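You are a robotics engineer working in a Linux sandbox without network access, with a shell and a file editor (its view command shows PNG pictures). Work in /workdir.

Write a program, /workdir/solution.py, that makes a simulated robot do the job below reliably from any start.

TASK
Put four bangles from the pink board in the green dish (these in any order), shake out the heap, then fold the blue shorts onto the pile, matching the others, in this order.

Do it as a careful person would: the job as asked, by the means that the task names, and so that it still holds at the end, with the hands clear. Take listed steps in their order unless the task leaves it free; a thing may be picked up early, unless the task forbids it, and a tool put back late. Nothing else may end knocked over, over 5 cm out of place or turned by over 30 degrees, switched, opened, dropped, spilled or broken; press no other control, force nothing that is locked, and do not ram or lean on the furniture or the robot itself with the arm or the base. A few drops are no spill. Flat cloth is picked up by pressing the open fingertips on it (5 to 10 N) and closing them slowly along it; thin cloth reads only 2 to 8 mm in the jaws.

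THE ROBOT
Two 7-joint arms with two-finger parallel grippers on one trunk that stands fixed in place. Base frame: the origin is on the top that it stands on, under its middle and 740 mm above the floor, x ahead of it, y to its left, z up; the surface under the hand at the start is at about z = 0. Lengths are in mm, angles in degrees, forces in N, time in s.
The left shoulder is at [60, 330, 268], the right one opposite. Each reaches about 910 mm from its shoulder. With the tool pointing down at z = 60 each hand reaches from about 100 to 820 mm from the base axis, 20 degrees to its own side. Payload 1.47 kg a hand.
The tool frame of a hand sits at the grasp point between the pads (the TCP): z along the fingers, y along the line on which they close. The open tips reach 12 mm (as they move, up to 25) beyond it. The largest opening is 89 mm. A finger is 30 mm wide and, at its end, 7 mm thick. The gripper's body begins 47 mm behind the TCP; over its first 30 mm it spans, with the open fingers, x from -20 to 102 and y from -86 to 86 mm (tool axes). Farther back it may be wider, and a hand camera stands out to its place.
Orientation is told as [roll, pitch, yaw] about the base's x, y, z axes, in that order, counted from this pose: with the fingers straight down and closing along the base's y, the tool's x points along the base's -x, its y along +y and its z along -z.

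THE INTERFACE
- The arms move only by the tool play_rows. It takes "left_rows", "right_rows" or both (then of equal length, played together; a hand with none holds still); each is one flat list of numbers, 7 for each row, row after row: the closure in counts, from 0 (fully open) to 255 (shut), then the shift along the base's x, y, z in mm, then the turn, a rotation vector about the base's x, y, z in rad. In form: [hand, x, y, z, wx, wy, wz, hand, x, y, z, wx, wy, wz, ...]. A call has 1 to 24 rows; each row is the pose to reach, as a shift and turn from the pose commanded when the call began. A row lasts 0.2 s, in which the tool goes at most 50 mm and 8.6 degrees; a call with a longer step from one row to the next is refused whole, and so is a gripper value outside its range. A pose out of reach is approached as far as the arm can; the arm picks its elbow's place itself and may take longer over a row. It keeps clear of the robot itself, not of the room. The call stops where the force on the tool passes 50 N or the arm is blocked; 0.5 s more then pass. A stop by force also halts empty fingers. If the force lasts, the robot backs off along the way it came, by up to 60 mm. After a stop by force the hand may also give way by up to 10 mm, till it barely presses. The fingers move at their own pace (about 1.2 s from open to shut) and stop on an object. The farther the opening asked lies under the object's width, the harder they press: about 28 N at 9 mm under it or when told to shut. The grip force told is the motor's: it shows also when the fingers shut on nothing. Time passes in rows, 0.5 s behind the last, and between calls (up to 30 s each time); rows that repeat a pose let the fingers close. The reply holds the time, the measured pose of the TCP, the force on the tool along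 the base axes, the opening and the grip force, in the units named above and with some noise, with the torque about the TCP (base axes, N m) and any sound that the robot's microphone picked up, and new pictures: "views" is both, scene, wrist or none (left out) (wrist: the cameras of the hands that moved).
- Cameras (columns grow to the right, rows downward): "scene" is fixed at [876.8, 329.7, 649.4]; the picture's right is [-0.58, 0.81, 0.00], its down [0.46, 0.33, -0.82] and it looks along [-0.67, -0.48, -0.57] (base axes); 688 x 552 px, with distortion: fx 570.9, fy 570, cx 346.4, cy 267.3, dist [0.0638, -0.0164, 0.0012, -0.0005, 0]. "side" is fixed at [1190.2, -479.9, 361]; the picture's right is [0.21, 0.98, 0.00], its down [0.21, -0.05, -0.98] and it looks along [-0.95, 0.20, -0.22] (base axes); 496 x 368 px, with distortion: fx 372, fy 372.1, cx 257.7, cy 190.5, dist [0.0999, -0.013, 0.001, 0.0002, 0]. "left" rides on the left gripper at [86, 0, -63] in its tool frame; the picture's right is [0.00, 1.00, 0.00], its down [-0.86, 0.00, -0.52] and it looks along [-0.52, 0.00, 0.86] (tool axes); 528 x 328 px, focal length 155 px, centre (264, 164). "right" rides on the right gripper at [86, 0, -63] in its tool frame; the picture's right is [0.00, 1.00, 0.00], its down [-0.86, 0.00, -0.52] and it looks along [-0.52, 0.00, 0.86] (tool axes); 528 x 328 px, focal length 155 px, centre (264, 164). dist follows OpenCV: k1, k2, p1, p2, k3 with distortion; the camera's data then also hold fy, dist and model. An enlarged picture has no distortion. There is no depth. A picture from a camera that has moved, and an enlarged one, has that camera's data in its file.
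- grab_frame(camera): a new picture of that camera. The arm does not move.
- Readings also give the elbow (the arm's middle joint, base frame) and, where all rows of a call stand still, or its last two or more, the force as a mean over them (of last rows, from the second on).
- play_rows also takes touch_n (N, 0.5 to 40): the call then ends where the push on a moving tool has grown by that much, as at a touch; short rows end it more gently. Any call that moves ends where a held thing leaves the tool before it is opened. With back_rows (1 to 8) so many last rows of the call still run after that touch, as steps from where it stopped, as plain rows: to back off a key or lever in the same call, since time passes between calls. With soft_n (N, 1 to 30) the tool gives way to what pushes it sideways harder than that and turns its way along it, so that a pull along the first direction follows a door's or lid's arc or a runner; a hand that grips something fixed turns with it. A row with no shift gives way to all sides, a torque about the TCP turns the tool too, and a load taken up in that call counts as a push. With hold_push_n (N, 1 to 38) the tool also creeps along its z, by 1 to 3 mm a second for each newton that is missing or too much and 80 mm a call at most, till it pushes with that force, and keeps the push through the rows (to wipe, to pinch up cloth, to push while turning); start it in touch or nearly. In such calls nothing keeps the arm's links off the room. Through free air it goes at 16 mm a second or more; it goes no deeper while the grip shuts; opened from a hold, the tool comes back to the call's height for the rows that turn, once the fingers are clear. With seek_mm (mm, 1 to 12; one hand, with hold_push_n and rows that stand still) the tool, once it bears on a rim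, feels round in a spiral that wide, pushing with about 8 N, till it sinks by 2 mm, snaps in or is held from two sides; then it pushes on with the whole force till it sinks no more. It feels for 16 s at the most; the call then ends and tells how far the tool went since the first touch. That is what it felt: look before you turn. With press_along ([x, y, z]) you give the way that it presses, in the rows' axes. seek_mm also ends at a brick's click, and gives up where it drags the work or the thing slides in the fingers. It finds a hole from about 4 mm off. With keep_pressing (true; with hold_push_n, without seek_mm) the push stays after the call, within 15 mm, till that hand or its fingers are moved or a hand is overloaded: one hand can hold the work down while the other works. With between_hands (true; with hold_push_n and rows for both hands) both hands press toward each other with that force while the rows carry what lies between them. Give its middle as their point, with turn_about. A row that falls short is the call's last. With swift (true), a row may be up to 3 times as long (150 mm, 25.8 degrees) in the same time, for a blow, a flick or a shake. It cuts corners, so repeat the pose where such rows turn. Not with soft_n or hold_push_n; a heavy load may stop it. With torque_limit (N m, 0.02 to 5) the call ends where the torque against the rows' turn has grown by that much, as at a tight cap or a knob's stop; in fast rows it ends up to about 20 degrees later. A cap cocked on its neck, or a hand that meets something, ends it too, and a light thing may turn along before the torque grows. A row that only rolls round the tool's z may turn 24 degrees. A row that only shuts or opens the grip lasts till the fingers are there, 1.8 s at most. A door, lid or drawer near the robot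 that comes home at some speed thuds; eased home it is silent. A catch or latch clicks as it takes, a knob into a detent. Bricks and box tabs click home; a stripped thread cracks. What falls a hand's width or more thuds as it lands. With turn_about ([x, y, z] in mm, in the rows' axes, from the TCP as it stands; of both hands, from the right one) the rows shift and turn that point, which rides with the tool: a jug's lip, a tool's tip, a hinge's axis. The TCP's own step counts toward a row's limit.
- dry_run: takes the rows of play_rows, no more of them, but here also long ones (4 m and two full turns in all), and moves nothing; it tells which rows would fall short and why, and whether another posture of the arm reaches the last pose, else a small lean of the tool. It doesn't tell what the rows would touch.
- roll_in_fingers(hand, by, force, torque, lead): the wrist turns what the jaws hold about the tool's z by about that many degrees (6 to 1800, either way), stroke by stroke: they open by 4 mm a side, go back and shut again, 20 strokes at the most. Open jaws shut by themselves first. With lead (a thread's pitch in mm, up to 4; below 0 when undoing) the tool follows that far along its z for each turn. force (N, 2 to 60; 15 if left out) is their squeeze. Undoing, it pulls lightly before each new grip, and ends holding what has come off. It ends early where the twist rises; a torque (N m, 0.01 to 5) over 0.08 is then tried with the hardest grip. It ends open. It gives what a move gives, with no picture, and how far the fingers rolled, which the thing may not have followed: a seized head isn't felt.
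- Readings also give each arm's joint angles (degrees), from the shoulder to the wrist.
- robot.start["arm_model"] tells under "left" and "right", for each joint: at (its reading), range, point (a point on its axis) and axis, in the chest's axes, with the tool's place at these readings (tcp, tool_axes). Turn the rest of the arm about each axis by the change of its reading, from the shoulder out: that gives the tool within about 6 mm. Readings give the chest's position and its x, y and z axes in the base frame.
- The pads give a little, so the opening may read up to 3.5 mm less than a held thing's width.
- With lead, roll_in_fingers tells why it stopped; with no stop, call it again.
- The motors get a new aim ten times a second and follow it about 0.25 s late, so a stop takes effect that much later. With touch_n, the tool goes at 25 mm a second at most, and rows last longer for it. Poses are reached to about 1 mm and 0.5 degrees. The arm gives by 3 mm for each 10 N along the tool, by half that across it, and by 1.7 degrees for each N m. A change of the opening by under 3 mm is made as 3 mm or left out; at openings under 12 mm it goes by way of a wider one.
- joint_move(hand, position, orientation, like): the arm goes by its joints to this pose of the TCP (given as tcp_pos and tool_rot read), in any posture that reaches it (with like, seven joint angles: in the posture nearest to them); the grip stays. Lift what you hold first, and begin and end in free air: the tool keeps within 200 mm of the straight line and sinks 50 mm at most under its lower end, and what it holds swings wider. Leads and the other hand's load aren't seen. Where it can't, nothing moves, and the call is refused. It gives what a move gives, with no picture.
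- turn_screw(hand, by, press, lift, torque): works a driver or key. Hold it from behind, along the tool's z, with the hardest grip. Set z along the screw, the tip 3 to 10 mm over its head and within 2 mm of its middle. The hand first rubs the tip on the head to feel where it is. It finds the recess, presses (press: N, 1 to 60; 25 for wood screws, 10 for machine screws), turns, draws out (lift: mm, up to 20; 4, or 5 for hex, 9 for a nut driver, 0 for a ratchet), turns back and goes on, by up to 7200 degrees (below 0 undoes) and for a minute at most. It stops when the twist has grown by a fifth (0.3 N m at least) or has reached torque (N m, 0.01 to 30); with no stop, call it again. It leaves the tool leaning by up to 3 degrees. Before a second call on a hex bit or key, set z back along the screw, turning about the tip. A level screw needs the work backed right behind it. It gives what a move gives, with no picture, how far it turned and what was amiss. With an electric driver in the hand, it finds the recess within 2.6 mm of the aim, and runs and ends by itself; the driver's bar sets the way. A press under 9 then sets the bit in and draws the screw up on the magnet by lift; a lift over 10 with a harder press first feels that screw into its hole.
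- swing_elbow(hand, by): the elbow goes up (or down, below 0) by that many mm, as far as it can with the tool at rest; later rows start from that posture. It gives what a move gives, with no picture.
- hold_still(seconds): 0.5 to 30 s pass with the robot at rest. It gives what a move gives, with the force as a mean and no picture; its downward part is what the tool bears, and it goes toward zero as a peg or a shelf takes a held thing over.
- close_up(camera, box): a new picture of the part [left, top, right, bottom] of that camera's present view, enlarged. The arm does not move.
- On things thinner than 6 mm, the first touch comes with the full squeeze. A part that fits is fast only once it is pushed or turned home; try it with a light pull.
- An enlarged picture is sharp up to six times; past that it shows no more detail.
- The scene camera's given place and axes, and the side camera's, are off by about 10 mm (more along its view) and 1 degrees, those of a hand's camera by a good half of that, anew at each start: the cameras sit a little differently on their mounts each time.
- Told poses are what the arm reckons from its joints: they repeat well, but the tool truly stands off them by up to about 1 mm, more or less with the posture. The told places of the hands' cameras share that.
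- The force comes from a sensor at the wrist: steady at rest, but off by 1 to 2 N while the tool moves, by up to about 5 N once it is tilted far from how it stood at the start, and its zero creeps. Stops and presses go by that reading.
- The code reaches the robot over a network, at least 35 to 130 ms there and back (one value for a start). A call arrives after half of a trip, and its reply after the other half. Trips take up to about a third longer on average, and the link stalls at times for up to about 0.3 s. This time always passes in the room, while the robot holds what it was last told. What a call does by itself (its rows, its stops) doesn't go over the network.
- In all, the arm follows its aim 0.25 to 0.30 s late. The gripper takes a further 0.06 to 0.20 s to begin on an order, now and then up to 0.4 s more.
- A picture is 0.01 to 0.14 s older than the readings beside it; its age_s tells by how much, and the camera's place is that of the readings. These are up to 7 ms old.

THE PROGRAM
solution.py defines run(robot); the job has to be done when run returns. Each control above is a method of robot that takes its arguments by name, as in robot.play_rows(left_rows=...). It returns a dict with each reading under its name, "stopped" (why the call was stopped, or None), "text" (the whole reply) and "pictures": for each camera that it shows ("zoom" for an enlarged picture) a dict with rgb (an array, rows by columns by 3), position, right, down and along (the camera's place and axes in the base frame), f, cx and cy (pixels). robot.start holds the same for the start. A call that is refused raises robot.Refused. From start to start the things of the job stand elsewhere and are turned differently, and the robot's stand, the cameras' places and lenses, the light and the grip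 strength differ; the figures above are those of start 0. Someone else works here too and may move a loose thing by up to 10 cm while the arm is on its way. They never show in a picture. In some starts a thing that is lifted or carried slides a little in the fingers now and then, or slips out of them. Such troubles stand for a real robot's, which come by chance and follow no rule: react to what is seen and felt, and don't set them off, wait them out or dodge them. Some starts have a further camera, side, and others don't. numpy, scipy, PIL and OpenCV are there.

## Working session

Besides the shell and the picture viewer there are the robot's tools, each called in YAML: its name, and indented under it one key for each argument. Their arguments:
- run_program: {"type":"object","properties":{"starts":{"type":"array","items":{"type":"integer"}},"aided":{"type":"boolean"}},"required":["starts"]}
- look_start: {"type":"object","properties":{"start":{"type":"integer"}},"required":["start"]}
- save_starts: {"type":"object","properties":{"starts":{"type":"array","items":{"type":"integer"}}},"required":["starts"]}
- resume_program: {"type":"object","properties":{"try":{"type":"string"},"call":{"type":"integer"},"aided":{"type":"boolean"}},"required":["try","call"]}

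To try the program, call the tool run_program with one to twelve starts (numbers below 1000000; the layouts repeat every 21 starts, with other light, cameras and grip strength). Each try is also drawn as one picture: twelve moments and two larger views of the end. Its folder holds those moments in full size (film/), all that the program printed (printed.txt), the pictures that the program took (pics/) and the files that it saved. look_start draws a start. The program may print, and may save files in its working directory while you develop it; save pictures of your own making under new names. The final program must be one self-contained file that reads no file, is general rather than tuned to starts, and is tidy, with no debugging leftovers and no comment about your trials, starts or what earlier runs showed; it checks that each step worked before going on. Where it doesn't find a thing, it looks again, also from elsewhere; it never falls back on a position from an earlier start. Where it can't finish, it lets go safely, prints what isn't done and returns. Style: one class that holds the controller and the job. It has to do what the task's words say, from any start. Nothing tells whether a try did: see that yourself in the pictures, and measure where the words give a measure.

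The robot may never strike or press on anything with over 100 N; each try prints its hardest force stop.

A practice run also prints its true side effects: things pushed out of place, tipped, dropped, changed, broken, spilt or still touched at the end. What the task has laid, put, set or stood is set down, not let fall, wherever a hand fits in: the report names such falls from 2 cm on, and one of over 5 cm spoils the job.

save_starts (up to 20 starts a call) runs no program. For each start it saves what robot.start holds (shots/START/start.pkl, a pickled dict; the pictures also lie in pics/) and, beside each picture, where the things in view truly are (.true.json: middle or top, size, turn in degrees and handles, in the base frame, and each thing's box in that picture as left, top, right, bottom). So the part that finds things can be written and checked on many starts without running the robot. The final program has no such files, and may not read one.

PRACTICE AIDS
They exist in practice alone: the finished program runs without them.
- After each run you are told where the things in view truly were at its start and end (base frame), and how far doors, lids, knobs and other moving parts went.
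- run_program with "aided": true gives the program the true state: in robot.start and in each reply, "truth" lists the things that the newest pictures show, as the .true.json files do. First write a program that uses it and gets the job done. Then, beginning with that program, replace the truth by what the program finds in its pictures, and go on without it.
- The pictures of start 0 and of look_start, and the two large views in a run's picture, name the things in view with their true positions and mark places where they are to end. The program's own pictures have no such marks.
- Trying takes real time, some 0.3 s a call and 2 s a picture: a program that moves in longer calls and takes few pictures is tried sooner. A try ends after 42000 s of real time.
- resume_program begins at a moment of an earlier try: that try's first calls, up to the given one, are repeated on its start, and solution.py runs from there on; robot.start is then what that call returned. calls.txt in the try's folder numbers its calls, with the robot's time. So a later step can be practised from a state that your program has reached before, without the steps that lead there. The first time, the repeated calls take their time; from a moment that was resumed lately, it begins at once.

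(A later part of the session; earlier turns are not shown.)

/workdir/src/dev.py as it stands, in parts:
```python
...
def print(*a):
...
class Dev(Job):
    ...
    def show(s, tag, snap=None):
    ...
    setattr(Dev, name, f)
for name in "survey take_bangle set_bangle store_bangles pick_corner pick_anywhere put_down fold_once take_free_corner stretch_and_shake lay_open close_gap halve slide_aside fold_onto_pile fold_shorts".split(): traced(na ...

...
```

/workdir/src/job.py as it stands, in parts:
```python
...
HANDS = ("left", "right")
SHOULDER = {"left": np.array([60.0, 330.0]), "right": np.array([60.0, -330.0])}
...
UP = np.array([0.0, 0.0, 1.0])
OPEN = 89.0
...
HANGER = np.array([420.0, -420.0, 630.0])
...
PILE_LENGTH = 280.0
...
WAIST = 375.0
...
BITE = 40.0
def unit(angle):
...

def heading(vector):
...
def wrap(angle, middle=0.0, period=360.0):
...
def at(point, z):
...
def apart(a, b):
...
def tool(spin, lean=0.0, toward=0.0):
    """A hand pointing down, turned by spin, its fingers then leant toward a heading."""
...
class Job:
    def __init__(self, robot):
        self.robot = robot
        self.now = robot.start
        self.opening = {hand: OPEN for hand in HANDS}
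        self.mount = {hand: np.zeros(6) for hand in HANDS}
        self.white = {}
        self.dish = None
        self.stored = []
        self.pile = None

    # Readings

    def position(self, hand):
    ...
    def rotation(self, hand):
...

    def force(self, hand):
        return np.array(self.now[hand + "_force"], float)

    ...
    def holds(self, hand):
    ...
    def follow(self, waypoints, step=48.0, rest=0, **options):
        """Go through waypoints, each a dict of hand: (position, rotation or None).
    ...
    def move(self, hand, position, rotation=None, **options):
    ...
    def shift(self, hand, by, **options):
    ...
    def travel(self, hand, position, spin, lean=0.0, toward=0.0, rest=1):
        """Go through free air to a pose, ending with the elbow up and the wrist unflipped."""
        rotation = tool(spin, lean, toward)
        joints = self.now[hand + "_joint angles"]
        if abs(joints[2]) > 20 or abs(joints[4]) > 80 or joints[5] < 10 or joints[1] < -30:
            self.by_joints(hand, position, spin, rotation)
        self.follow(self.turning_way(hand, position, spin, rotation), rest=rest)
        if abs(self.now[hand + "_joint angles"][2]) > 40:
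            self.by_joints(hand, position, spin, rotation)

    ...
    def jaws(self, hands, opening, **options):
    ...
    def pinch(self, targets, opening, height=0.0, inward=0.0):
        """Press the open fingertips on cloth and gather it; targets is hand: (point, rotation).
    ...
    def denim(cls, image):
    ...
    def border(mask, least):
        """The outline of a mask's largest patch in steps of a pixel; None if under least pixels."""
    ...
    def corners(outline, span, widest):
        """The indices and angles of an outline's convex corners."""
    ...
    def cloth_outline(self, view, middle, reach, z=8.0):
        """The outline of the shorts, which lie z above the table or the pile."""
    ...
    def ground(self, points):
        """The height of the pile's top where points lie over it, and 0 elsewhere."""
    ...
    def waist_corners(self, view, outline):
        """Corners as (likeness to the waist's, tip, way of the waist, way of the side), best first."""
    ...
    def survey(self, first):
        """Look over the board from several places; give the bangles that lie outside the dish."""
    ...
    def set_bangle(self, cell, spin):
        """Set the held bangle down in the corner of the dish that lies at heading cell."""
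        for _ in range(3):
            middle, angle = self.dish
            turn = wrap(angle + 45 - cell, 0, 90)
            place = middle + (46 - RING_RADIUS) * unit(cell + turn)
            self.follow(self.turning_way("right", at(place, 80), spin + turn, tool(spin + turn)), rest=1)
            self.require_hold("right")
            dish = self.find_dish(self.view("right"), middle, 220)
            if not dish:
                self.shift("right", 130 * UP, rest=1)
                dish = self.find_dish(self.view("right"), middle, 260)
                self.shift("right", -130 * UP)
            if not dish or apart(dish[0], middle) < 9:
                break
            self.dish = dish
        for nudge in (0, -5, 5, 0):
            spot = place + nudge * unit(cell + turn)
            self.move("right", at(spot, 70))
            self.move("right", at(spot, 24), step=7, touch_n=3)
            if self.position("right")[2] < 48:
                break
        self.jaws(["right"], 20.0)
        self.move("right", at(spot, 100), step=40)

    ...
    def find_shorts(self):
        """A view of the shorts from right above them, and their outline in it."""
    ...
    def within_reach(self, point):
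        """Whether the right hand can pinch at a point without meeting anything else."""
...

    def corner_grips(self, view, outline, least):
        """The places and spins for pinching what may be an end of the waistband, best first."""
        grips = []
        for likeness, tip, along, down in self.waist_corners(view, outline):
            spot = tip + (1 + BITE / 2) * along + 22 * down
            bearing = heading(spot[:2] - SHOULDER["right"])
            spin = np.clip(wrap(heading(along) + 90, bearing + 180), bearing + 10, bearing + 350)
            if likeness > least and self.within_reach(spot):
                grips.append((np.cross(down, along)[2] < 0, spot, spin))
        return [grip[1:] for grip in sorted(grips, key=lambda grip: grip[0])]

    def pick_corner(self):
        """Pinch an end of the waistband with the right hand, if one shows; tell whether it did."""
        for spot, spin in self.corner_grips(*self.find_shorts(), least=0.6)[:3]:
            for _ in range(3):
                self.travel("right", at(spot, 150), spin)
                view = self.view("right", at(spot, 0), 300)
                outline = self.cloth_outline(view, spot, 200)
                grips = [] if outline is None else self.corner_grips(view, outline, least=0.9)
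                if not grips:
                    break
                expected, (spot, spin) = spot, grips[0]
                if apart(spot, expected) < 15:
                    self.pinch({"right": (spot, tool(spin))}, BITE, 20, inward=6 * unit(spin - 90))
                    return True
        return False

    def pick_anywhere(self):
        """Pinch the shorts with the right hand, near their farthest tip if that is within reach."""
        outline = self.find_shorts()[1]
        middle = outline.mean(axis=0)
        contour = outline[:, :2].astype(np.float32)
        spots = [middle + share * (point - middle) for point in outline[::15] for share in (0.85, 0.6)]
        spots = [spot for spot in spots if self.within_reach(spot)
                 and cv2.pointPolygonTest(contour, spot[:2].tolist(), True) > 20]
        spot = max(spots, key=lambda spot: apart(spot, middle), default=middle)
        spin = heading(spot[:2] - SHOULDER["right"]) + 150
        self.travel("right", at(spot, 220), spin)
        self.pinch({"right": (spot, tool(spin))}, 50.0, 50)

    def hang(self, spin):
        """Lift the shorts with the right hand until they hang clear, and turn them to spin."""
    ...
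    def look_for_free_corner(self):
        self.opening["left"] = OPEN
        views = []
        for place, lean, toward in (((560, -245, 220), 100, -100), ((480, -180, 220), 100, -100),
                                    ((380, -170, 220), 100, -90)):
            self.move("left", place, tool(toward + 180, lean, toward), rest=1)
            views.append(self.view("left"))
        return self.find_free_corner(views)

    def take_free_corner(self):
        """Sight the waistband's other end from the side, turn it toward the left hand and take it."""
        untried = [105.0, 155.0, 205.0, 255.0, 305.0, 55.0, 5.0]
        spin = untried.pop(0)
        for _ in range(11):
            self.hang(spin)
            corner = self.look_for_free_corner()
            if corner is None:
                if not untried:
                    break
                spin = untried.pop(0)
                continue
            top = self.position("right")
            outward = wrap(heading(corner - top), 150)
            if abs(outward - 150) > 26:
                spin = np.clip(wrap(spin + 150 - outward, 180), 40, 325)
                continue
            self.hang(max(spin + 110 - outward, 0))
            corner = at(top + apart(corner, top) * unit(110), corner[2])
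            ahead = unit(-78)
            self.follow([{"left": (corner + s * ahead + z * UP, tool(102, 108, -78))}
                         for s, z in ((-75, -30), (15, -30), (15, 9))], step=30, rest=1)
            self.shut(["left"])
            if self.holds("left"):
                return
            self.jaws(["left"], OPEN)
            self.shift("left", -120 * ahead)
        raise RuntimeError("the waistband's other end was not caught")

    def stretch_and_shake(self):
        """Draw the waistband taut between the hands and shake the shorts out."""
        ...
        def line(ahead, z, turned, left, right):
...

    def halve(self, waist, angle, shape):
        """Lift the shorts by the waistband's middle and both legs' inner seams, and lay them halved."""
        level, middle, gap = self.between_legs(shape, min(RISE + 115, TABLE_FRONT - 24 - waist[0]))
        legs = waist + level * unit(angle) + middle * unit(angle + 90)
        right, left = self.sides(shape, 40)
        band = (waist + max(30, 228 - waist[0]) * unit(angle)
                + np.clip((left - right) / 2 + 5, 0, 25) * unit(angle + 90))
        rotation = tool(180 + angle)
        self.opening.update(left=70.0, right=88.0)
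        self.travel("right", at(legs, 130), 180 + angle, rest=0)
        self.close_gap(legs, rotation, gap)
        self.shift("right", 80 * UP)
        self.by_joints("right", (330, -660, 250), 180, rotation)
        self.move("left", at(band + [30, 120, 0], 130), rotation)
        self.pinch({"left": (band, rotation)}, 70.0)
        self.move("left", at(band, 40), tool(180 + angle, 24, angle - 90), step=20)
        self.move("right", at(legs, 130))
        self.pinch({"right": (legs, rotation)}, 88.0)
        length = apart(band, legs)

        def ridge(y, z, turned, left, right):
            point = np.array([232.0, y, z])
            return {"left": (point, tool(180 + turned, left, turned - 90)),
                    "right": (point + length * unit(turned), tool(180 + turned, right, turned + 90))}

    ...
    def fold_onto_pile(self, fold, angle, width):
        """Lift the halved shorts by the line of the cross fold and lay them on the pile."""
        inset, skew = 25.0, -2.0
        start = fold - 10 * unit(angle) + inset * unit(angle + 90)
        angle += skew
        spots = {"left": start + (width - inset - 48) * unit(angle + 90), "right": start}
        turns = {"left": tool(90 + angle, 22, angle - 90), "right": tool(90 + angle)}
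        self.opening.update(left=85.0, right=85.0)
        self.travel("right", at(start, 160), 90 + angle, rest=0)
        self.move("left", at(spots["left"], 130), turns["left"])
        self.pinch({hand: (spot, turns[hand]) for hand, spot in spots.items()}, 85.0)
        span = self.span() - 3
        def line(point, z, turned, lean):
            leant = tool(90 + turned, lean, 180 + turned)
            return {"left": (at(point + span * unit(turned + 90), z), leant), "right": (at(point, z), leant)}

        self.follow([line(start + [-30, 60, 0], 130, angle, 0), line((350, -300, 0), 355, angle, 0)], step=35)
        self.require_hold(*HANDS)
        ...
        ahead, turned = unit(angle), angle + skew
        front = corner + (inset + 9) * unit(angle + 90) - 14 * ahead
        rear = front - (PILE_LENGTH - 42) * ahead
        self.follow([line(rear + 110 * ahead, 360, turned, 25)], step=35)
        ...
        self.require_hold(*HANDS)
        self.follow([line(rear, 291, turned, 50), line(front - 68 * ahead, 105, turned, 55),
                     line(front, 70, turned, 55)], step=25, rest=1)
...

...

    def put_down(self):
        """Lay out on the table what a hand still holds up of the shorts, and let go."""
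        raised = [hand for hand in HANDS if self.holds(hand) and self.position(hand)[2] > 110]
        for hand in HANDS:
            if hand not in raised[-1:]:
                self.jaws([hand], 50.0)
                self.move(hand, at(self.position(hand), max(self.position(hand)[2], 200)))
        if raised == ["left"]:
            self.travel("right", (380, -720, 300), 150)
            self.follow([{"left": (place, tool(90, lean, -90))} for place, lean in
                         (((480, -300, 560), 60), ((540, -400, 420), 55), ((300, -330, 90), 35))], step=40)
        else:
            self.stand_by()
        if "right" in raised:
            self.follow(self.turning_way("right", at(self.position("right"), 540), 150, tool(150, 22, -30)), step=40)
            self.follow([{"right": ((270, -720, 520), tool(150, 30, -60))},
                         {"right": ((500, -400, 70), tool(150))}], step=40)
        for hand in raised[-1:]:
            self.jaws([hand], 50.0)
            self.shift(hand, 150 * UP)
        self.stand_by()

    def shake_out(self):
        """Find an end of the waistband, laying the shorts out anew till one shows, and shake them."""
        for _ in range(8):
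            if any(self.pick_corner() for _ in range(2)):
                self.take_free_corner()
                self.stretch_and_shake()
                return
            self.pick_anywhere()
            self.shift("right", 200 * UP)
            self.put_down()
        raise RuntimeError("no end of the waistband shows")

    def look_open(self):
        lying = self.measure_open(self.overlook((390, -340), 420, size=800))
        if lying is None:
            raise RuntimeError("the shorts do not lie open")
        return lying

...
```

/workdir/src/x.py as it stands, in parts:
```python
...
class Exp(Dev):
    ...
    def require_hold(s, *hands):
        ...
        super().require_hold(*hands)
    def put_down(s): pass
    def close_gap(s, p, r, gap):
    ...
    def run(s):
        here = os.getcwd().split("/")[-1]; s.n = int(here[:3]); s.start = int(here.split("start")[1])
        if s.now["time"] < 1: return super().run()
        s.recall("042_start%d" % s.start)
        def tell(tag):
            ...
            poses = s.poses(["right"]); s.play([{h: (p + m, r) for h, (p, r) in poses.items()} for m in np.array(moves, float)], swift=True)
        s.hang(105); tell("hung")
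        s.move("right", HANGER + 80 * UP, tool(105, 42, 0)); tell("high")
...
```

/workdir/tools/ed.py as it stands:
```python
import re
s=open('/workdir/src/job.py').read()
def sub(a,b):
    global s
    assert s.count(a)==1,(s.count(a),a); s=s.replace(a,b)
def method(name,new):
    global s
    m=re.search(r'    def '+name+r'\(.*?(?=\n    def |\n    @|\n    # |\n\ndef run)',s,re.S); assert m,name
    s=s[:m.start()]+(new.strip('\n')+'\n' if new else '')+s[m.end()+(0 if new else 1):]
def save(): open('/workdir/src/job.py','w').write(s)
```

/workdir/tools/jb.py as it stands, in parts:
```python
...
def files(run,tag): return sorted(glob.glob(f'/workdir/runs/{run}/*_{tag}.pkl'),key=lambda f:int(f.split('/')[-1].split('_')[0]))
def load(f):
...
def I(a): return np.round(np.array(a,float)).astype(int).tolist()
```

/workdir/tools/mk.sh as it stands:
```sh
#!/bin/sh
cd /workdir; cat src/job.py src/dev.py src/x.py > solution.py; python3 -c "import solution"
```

```bash
cd /workdir && cat runs/045_start4/log.txt
```

```text
hung       [420, -421, 630] | H1  148   74  422 | H2   16   74  626 | W2   39   66  361 | N   75   53  184 g6.6/24 [-86, -24, 34, 70, 35, 110, 41]
high       [420, -419, 710] | H1  153   67  419 | H2   19   78  625 | W2   39   69  356 | N   72   53  180 g6.6/24 [-82, -25, 25, 66, 45, 102, 42]
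back       [420, -421, 630] | H1  154   75  423 | H2   18   78  627 | W2   45   65  362 | N   81   52  185 g6.3/24 [-85, -24, 34, 70, 35, 109, 41]
bounce     [420, -419, 710] | H1  151   65  422 | H2   16   86  630 | W2   32   76  355 | N   66   57  179 g6.3/24 [-83, -25, 25, 66, 46, 103, 42]
sway       [420, -421, 710] | H1 -176   69  425 | H2   32   49  641 | W2   41   70  358 | N   73   48  180 g6.3/24 [-81, -24, 24, 66, 45, 103, 42]
back       [420, -419, 630] | H1  156   61  431 | H2   32   70  628 | W2   35   81  361 | N   67   54  185 g6.3/23 [-84, -24, 33, 70, 35, 109, 41]
```

```bash
cd /workdir && python3 - <<'E'
import re
s=open('src/x.py').read()
s=s[:s.index('        s.hang(105)')]+'''        p = s.position("right"); sp = heading(s.rotation("right")[:, 1]) - 90
        s.shift("right", 125 * UP + 30 * s.rotation("right")[:, 0]); print(I(s.position("right")), sp)
        s.move("right", (130, -680, 620), tool(sp, 20, -80), step=40); tell("up")
        s.hang(105); tell("hung")
'''
open('src/x.py','w').write(s)
E
sh tools/mk.sh; cat > tmp/t3.py <<'E'
import sys;sys.path[:0]=['/workdir/tools']
from jb import *
for st in (4,13,12):
    fs=files(f'042_start{st}','take_free_corner')
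    for k,f in enumerate(fs):
        j,view,t,D=load(f);top=j.position('right');W=np.array(t['own_corners'][2],float)
        outline = j.border(j.denim(view["rgb"]) & (view["rgb"].mean(axis=2) < 1), 1500)
        distance = np.linalg.norm(view["origin"] - top + WAIST * UP)
        ind, ang = j.corners(outline, max(5, int(18 * view["focal"] / distance)), 160)
        o,rays=j.rays(view,outline[ind]);d=np.linalg.norm(np.cross(rays,W-o),axis=1);b=d.argmin()
        print(st,k,'psi',round(heading(W-top)),'view-psi',round(wrap(heading(view['origin']-top)-heading(W-top))),'nearest',round(d[b]),'angle',round(ang[b]))
E
python3 tmp/t3.py | paste - - -
```

```text
4 0 psi 48 view-psi 11 nearest 57 angle 135	4 1 psi 43 view-psi 34 nearest 106 angle 124	4 2 psi 43 view-psi 54 nearest 100 angle 116
4 3 psi 89 view-psi -30 nearest 101 angle 146	4 4 psi 82 view-psi -5 nearest 44 angle 131	4 5 psi 90 view-psi 7 nearest 40 angle 77
4 6 psi -164 view-psi -137 nearest 89 angle 158	4 7 psi -169 view-psi -114 nearest 163 angle 146	4 8 psi -160 view-psi -103 nearest 110 angle 1
4 9 psi -125 view-psi -176 nearest 97 angle 30	4 10 psi -125 view-psi -158 nearest 69 angle 36	4 11 psi -125 view-psi -139 nearest 55 angle 147
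4 12 psi -78 view-psi 137 nearest 126 angle 117	4 13 psi -80 view-psi 157 nearest 137 angle 103	4 14 psi -78 view-psi 175 nearest 115 angle 146
13 0 psi 55 view-psi 4 nearest 58 angle 110	13 1 psi 59 view-psi 18 nearest 81 angle 158	13 2 psi 56 view-psi 41 nearest 69 angle 116
13 3 psi 98 view-psi -39 nearest 5 angle 142	13 4 psi 100 view-psi -23 nearest 126 angle 120	13 5 psi 99 view-psi -2 nearest 40 angle 99
13 6 psi 162 view-psi -103 nearest 146 angle 102	13 7 psi 162 view-psi -85 nearest 14 angle 155	13 8 psi 162 view-psi -65 nearest 71 angle 155
13 9 psi -130 view-psi -172 nearest 170 angle 95	13 10 psi -130 view-psi -153 nearest 112 angle 75	13 11 psi -130 view-psi -133 nearest 136 angle 157
13 12 psi -82 view-psi 141 nearest 54 angle 152	13 13 psi -82 view-psi 159 nearest 183 angle 117	13 14 psi -83 view-psi -180 nearest 93 angle 159
12 0 psi 114 view-psi -55 nearest 58 angle 153	12 1 psi 114 view-psi -37 nearest 58 angle 135	12 2 psi 115 view-psi -18 nearest 62 angle 130
12 3 psi 173 view-psi -114 nearest 51 angle 114	12 4 psi 177 view-psi -100 nearest 11 angle 117	12 5 psi 178 view-psi -81 nearest 7 angle 110
```

resume_program:
  try: "042_start4"
  call: 103
  aided: true

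```text
start 4: the program ran to its end; ended at 139 s after 8 calls; force stops 0; side effects: denim shorts is still touched; picture: runs/046_start4/film.png
truly, at the start (base frame, mm): bangle middle [429.0, -249.0, 9.0], turned 140.0 degrees; keep dish top [464.0, 177.0, 10.0], turned 94.0 degrees; bangle middle [521.0, -43.0, 15.0], turned -86.0 degrees; bangle middle [425.0, 36.0, 15.0], turned -86.0 degrees; bangle middle [547.0, 45.0, 15.0], turned -112.0 degrees; blue denim shorts middle [115.0, -661.0, 33.0], its own corners (two of the hem, then the upper outer ends) [[43.0, -723.0, 1.0], [160.0, -706.0, 1.0], [166.0, -640.0, 3.0], [-8.0, -598.0, 6.0]], the middle of its top edge [153.0, -563.0, 1.0], 24% lying open; folded cream shorts middle [232.0, 79.0, 34.0], turned 95.0 degrees; folded black shorts middle [241.0, 85.0, 15.0], turned 92.0 degrees; pink board middle [318.0, 77.0, 3.0], turned 94.0 degrees; green dish middle [464.0, 177.0, 19.0], turned 94.0 degrees
truly, at the end (base frame, mm): bangle middle [495.0, 212.0, 19.0], turned -134.0 degrees; keep dish top [464.0, 177.0, 10.0], turned 94.0 degrees; bangle middle [433.0, 207.0, 19.0], turned -110.0 degrees; bangle middle [500.0, 150.0, 19.0], turned -83.0 degrees; bangle middle [436.0, 145.0, 19.0], turned 146.0 degrees; blue denim shorts middle [443.0, -438.0, 318.0], its own corners (two of the hem, then the upper outer ends) [[391.0, -447.0, 196.0], [480.0, -516.0, 3.0], [343.0, -385.0, 281.0], [425.0, -410.0, 611.0]], the middle of its top edge [376.0, -421.0, 449.0], 13% lying open; yellow small plug middle [341.0, 395.0, 6.0], turned 90.0 degrees; yellow wide plug middle [340.0, 455.0, 6.0], turned 90.0 degrees; yellow lead middle [459.0, 425.0, 2.0]; white small plug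 middle [339.0, 509.0, 6.0], turned 90.0 degrees; green dish middle [464.0, 177.0, 19.0], turned 94.0 degrees; folded cream shorts middle [232.0, 79.0, 34.0], turned 95.0 degrees; white wide plug middle [340.0, 569.0, 6.0], turned 90.0 degrees
```

```bash
cd /workdir && cat runs/046_start4/log.txt
```

```text
[33, -624, 151] -235.1020943972282
up         [130, -680, 620] | H1 -111   65  425 | H2  -53  116  618 | W2 -166   98  349 | N -136   64  179 g6.6/24 [-84, -16, 4, 70, 1, 106, -25]
hung       [420, -421, 630] | H1 -137   38  433 | H2  -56  113  626 | W2  154   84  348 | N  179   42  180 g6.3/23 [-80, -23, 32, 70, 32, 108, 43]
```

```bash
cd /workdir && cp src/job.py src/job_046.py && python3 - <<'E'
import sys;sys.path[:0]=['tools']
from ed import *
sub('''        self.pile = None

''','''        self.pile = None
        self.let_go = None

''')
sub('''    def force(self, hand):''','''    def spin(self, hand):
        """A hand's turn about the vertical, within the range of its wrist."""
        bearing = heading(self.position(hand)[:2] - SHOULDER[hand])
        return wrap(heading(self.rotation(hand)[:, 1]) - 90, bearing + 180)

    def force(self, hand):''')
method("turning_way",'''
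    def turning_way(self, hand, position, spin, lean=0.0, toward=0.0):
        """Waypoints to a pose which turn the hand the way round that its wrist allows."""
        way = [{hand: (position, tool(spin, lean, toward))}]
        if abs(spin - self.spin(hand)) > 150:
            halfway = tool((spin + self.spin(hand)) / 2, lean, toward)
            way.insert(0, {hand: ((self.position(hand) + position) / 2, halfway)})
        return way
''')
sub("self.turning_way(hand, position, spin, rotation), rest=rest","self.turning_way(hand, position, spin, lean, toward), rest=rest")
sub('at(place, 80), spin + turn, tool(spin + turn))','at(place, 80), spin + turn)')
method("corner_grips",'''
    def corner_grips(self, view, outline, least):
        """Place, spin and handedness for pinching what may be an end of the waistband, best first."""
        grips = []
        for likeness, tip, along, down in self.waist_corners(view, outline):
            spot = tip + (1 + BITE / 2) * along + 22 * down
            bearing = heading(spot[:2] - SHOULDER["right"])
            spin = np.clip(wrap(heading(-down), bearing + 180), bearing + 10, bearing + 350)
            if likeness > least and self.within_reach(spot):
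                grips.append((spot, spin, np.sign(np.cross(down, along)[2])))
        return grips
''')
method("pick_corner",'''
    def pick_corner(self, view, outline):
        """Pinch an end of the waistband with the right hand; give its handedness, or 0 if none shows."""
        for spot, spin, _ in self.corner_grips(view, outline, least=0.6)[:3]:
            for _ in range(3):
                self.travel("right", at(spot, 150), spin)
                view = self.view("right", at(spot, 0), 300)
                outline = self.cloth_outline(view, spot, 200)
                grips = [] if outline is None else self.corner_grips(view, outline, least=0.9)
                if not grips:
                    break
                expected, (spot, spin, handed) = spot, grips[0]
                if apart(spot, expected) < 15:
                    self.pinch({"right": (spot, tool(spin))}, BITE, 20, inward=6 * handed * unit(spin - 90))
                    return handed
        return 0
''')
method("pick_anywhere",'''
    def pick_anywhere(self, outline):
        """Pinch the shorts with the right hand, as far as may be from where it last let go of them."""
        middle = outline.mean(axis=0)
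        contour = outline[:, :2].astype(np.float32)
        spots = [point + inset * unit(heading(middle - point)) for point in outline[::10] for inset in (32, 70)]
        spots = [spot for spot in spots if self.within_reach(spot)
                 and cv2.pointPolygonTest(contour, spot[:2].tolist(), True) > 20]
        away = middle if self.let_go is None else self.let_go
        spot = max(spots, key=lambda spot: apart(spot, away), default=middle)
        spin = heading(spot[:2] - SHOULDER["right"]) + 150
        self.travel("right", at(spot, 220), spin)
        self.pinch({"right": (spot, tool(spin))}, 50.0, 40)
''')
method("hang",'''
    def lift(self, middle):
        """Draw the shorts straight up from where they lie, so that they come to hang uncurled."""
        bearing = heading(middle[:2] - SHOULDER["right"])
        above = at(SHOULDER["right"], 620 + self.ground(middle))
        above += np.clip(apart(middle, above), 350, 430) * unit(bearing)
        self.shift("right", 125 * UP + 30 * unit(heading(middle - self.position("right"))))
        spin = np.clip(self.spin("right"), bearing + 10, bearing + 350)
        self.move("right", above, tool(spin, 25, bearing), step=40, rest=3)
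        self.require_hold("right")

    def hang(self, spin):
        """Bring the hanging shorts in front of the left hand, and turn them to spin."""
        self.follow(self.turning_way("right", HANGER, spin, 25, 0), step=40)
        self.now = self.robot.hold_still(seconds=2.5)
        self.require_hold("right")
''')
sub("def take_free_corner(self):","def take_free_corner(self, handed):")
sub("untried = [105.0, 155.0, 205.0, 255.0, 305.0, 55.0, 5.0]","untried = [150 + handed * turn for turn in (-45, 10, 65, -100)]")
sub("for _ in range(11):","for _ in range(8):")
method("put_down",'''
    def put_down(self):
        """Lay out on the table what a hand still holds up of the shorts, and let go."""
        raised = [hand for hand in HANDS if self.holds(hand) and self.position(hand)[2] > 110]
        for hand in HANDS:
            if hand not in raised[-1:]:
                self.jaws([hand], 50.0)
                self.move(hand, at(self.position(hand), max(self.position(hand)[2], 200)))
        if raised == ["left"]:
            self.travel("right", (380, -720, 300), 150)
            self.follow([{"left": (place, tool(90, lean, -90))} for place, lean in
                         (((480, -300, 560), 60), ((540, -400, 420), 55), ((300, -330, 90), 35))], step=40)
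        else:
            self.park()
        if "right" in raised:
            self.move("right", at(self.position("right"), max(self.position("right")[2], 450)), step=40)
            self.follow(self.turning_way("right", (520, -380, 680), 140, 42, 0), step=40, rest=5)
            self.move("right", (40, -670, 50), tool(100), step=40)
        for hand in raised[-1:]:
            self.let_go = self.position(hand)
            self.jaws([hand], 50.0)
            self.shift(hand, 150 * UP)
        self.park()
''')
method("shake_out",'''
    def shake_out(self):
        """Find an end of the waistband, laying the shorts out anew till one shows, and shake them."""
        for _ in range(8):
            for _ in range(2):
                view, outline = self.find_shorts()
                middle = (outline.min(axis=0) + outline.max(axis=0)) / 2
                handed = self.pick_corner(view, outline)
                if handed:
                    self.lift(middle)
                    self.take_free_corner(handed)
                    return self.stretch_and_shake()
            self.pick_anywhere(outline)
            self.lift(middle)
            self.put_down()
        raise RuntimeError("no end of the waistband shows")
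''')
sub('''    def halve(self''','''    def park(self):
        self.opening["left"] = OPEN
        if apart(self.position("left"), (330, 330)) > 20:
            self.travel("left", (330, 330, 380), 60, rest=0)

    def halve(self''')
sub('''step=20)
        self.travel("left", (330, 330, 380), 60, rest=0)''','''step=20)
        self.park()''')
sub('''        self.view("left")
        self.travel("left", (330, 330, 380), 60, rest=0)''','''        self.view("left")
        self.park()''')
sub("start = fold - 10 * unit(angle)","start = fold - 23 * unit(angle)")
sub("- 14 * ahead","- 19 * ahead")
sub("(PILE_LENGTH - 42) * ahead","(PILE_LENGTH - 55) * ahead")
sub("line(rear, 291, turned, 50)","line(rear, 278, turned, 50)")
save()
E
python3 - <<'E'
s=open('src/x0.py').read()
s=s.replace('''        if s.now["time"] < 1: return super().run()
''','''        if s.now["time"] < 1 and s.start < 21: return super().run()
''')
open('src/x0.py','w').write(s)
open('src/x.py','w').write(s+'''        s.view("left"); s.park(); s.survey(True)
        for k in range(6):
            try:
                s.robot.tag = "toss"; view, outline = s.find_shorts(); s.show("toss%d" % k); s.waist_corners(view, outline); s.robot.tag = "x"
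                if k == 5: break
                middle = (outline.min(axis=0) + outline.max(axis=0)) / 2
                s.pick_anywhere(outline); s.lift(middle)
                if k == 2:
                    s.hang(140); s.jaws(["right"], 60.0); s.let_go = None; s.now = s.robot.hold_still(seconds=1.5)
                else: Dev.put_down(s)
            except RuntimeError as e: print("ERR", e); Dev.put_down(s)
''')
E
sed -i 's/pick_corner pick_anywhere/pick_corner lift pick_anywhere/' src/dev.py; sh tools/mk.sh
```

```text
(no output)
```

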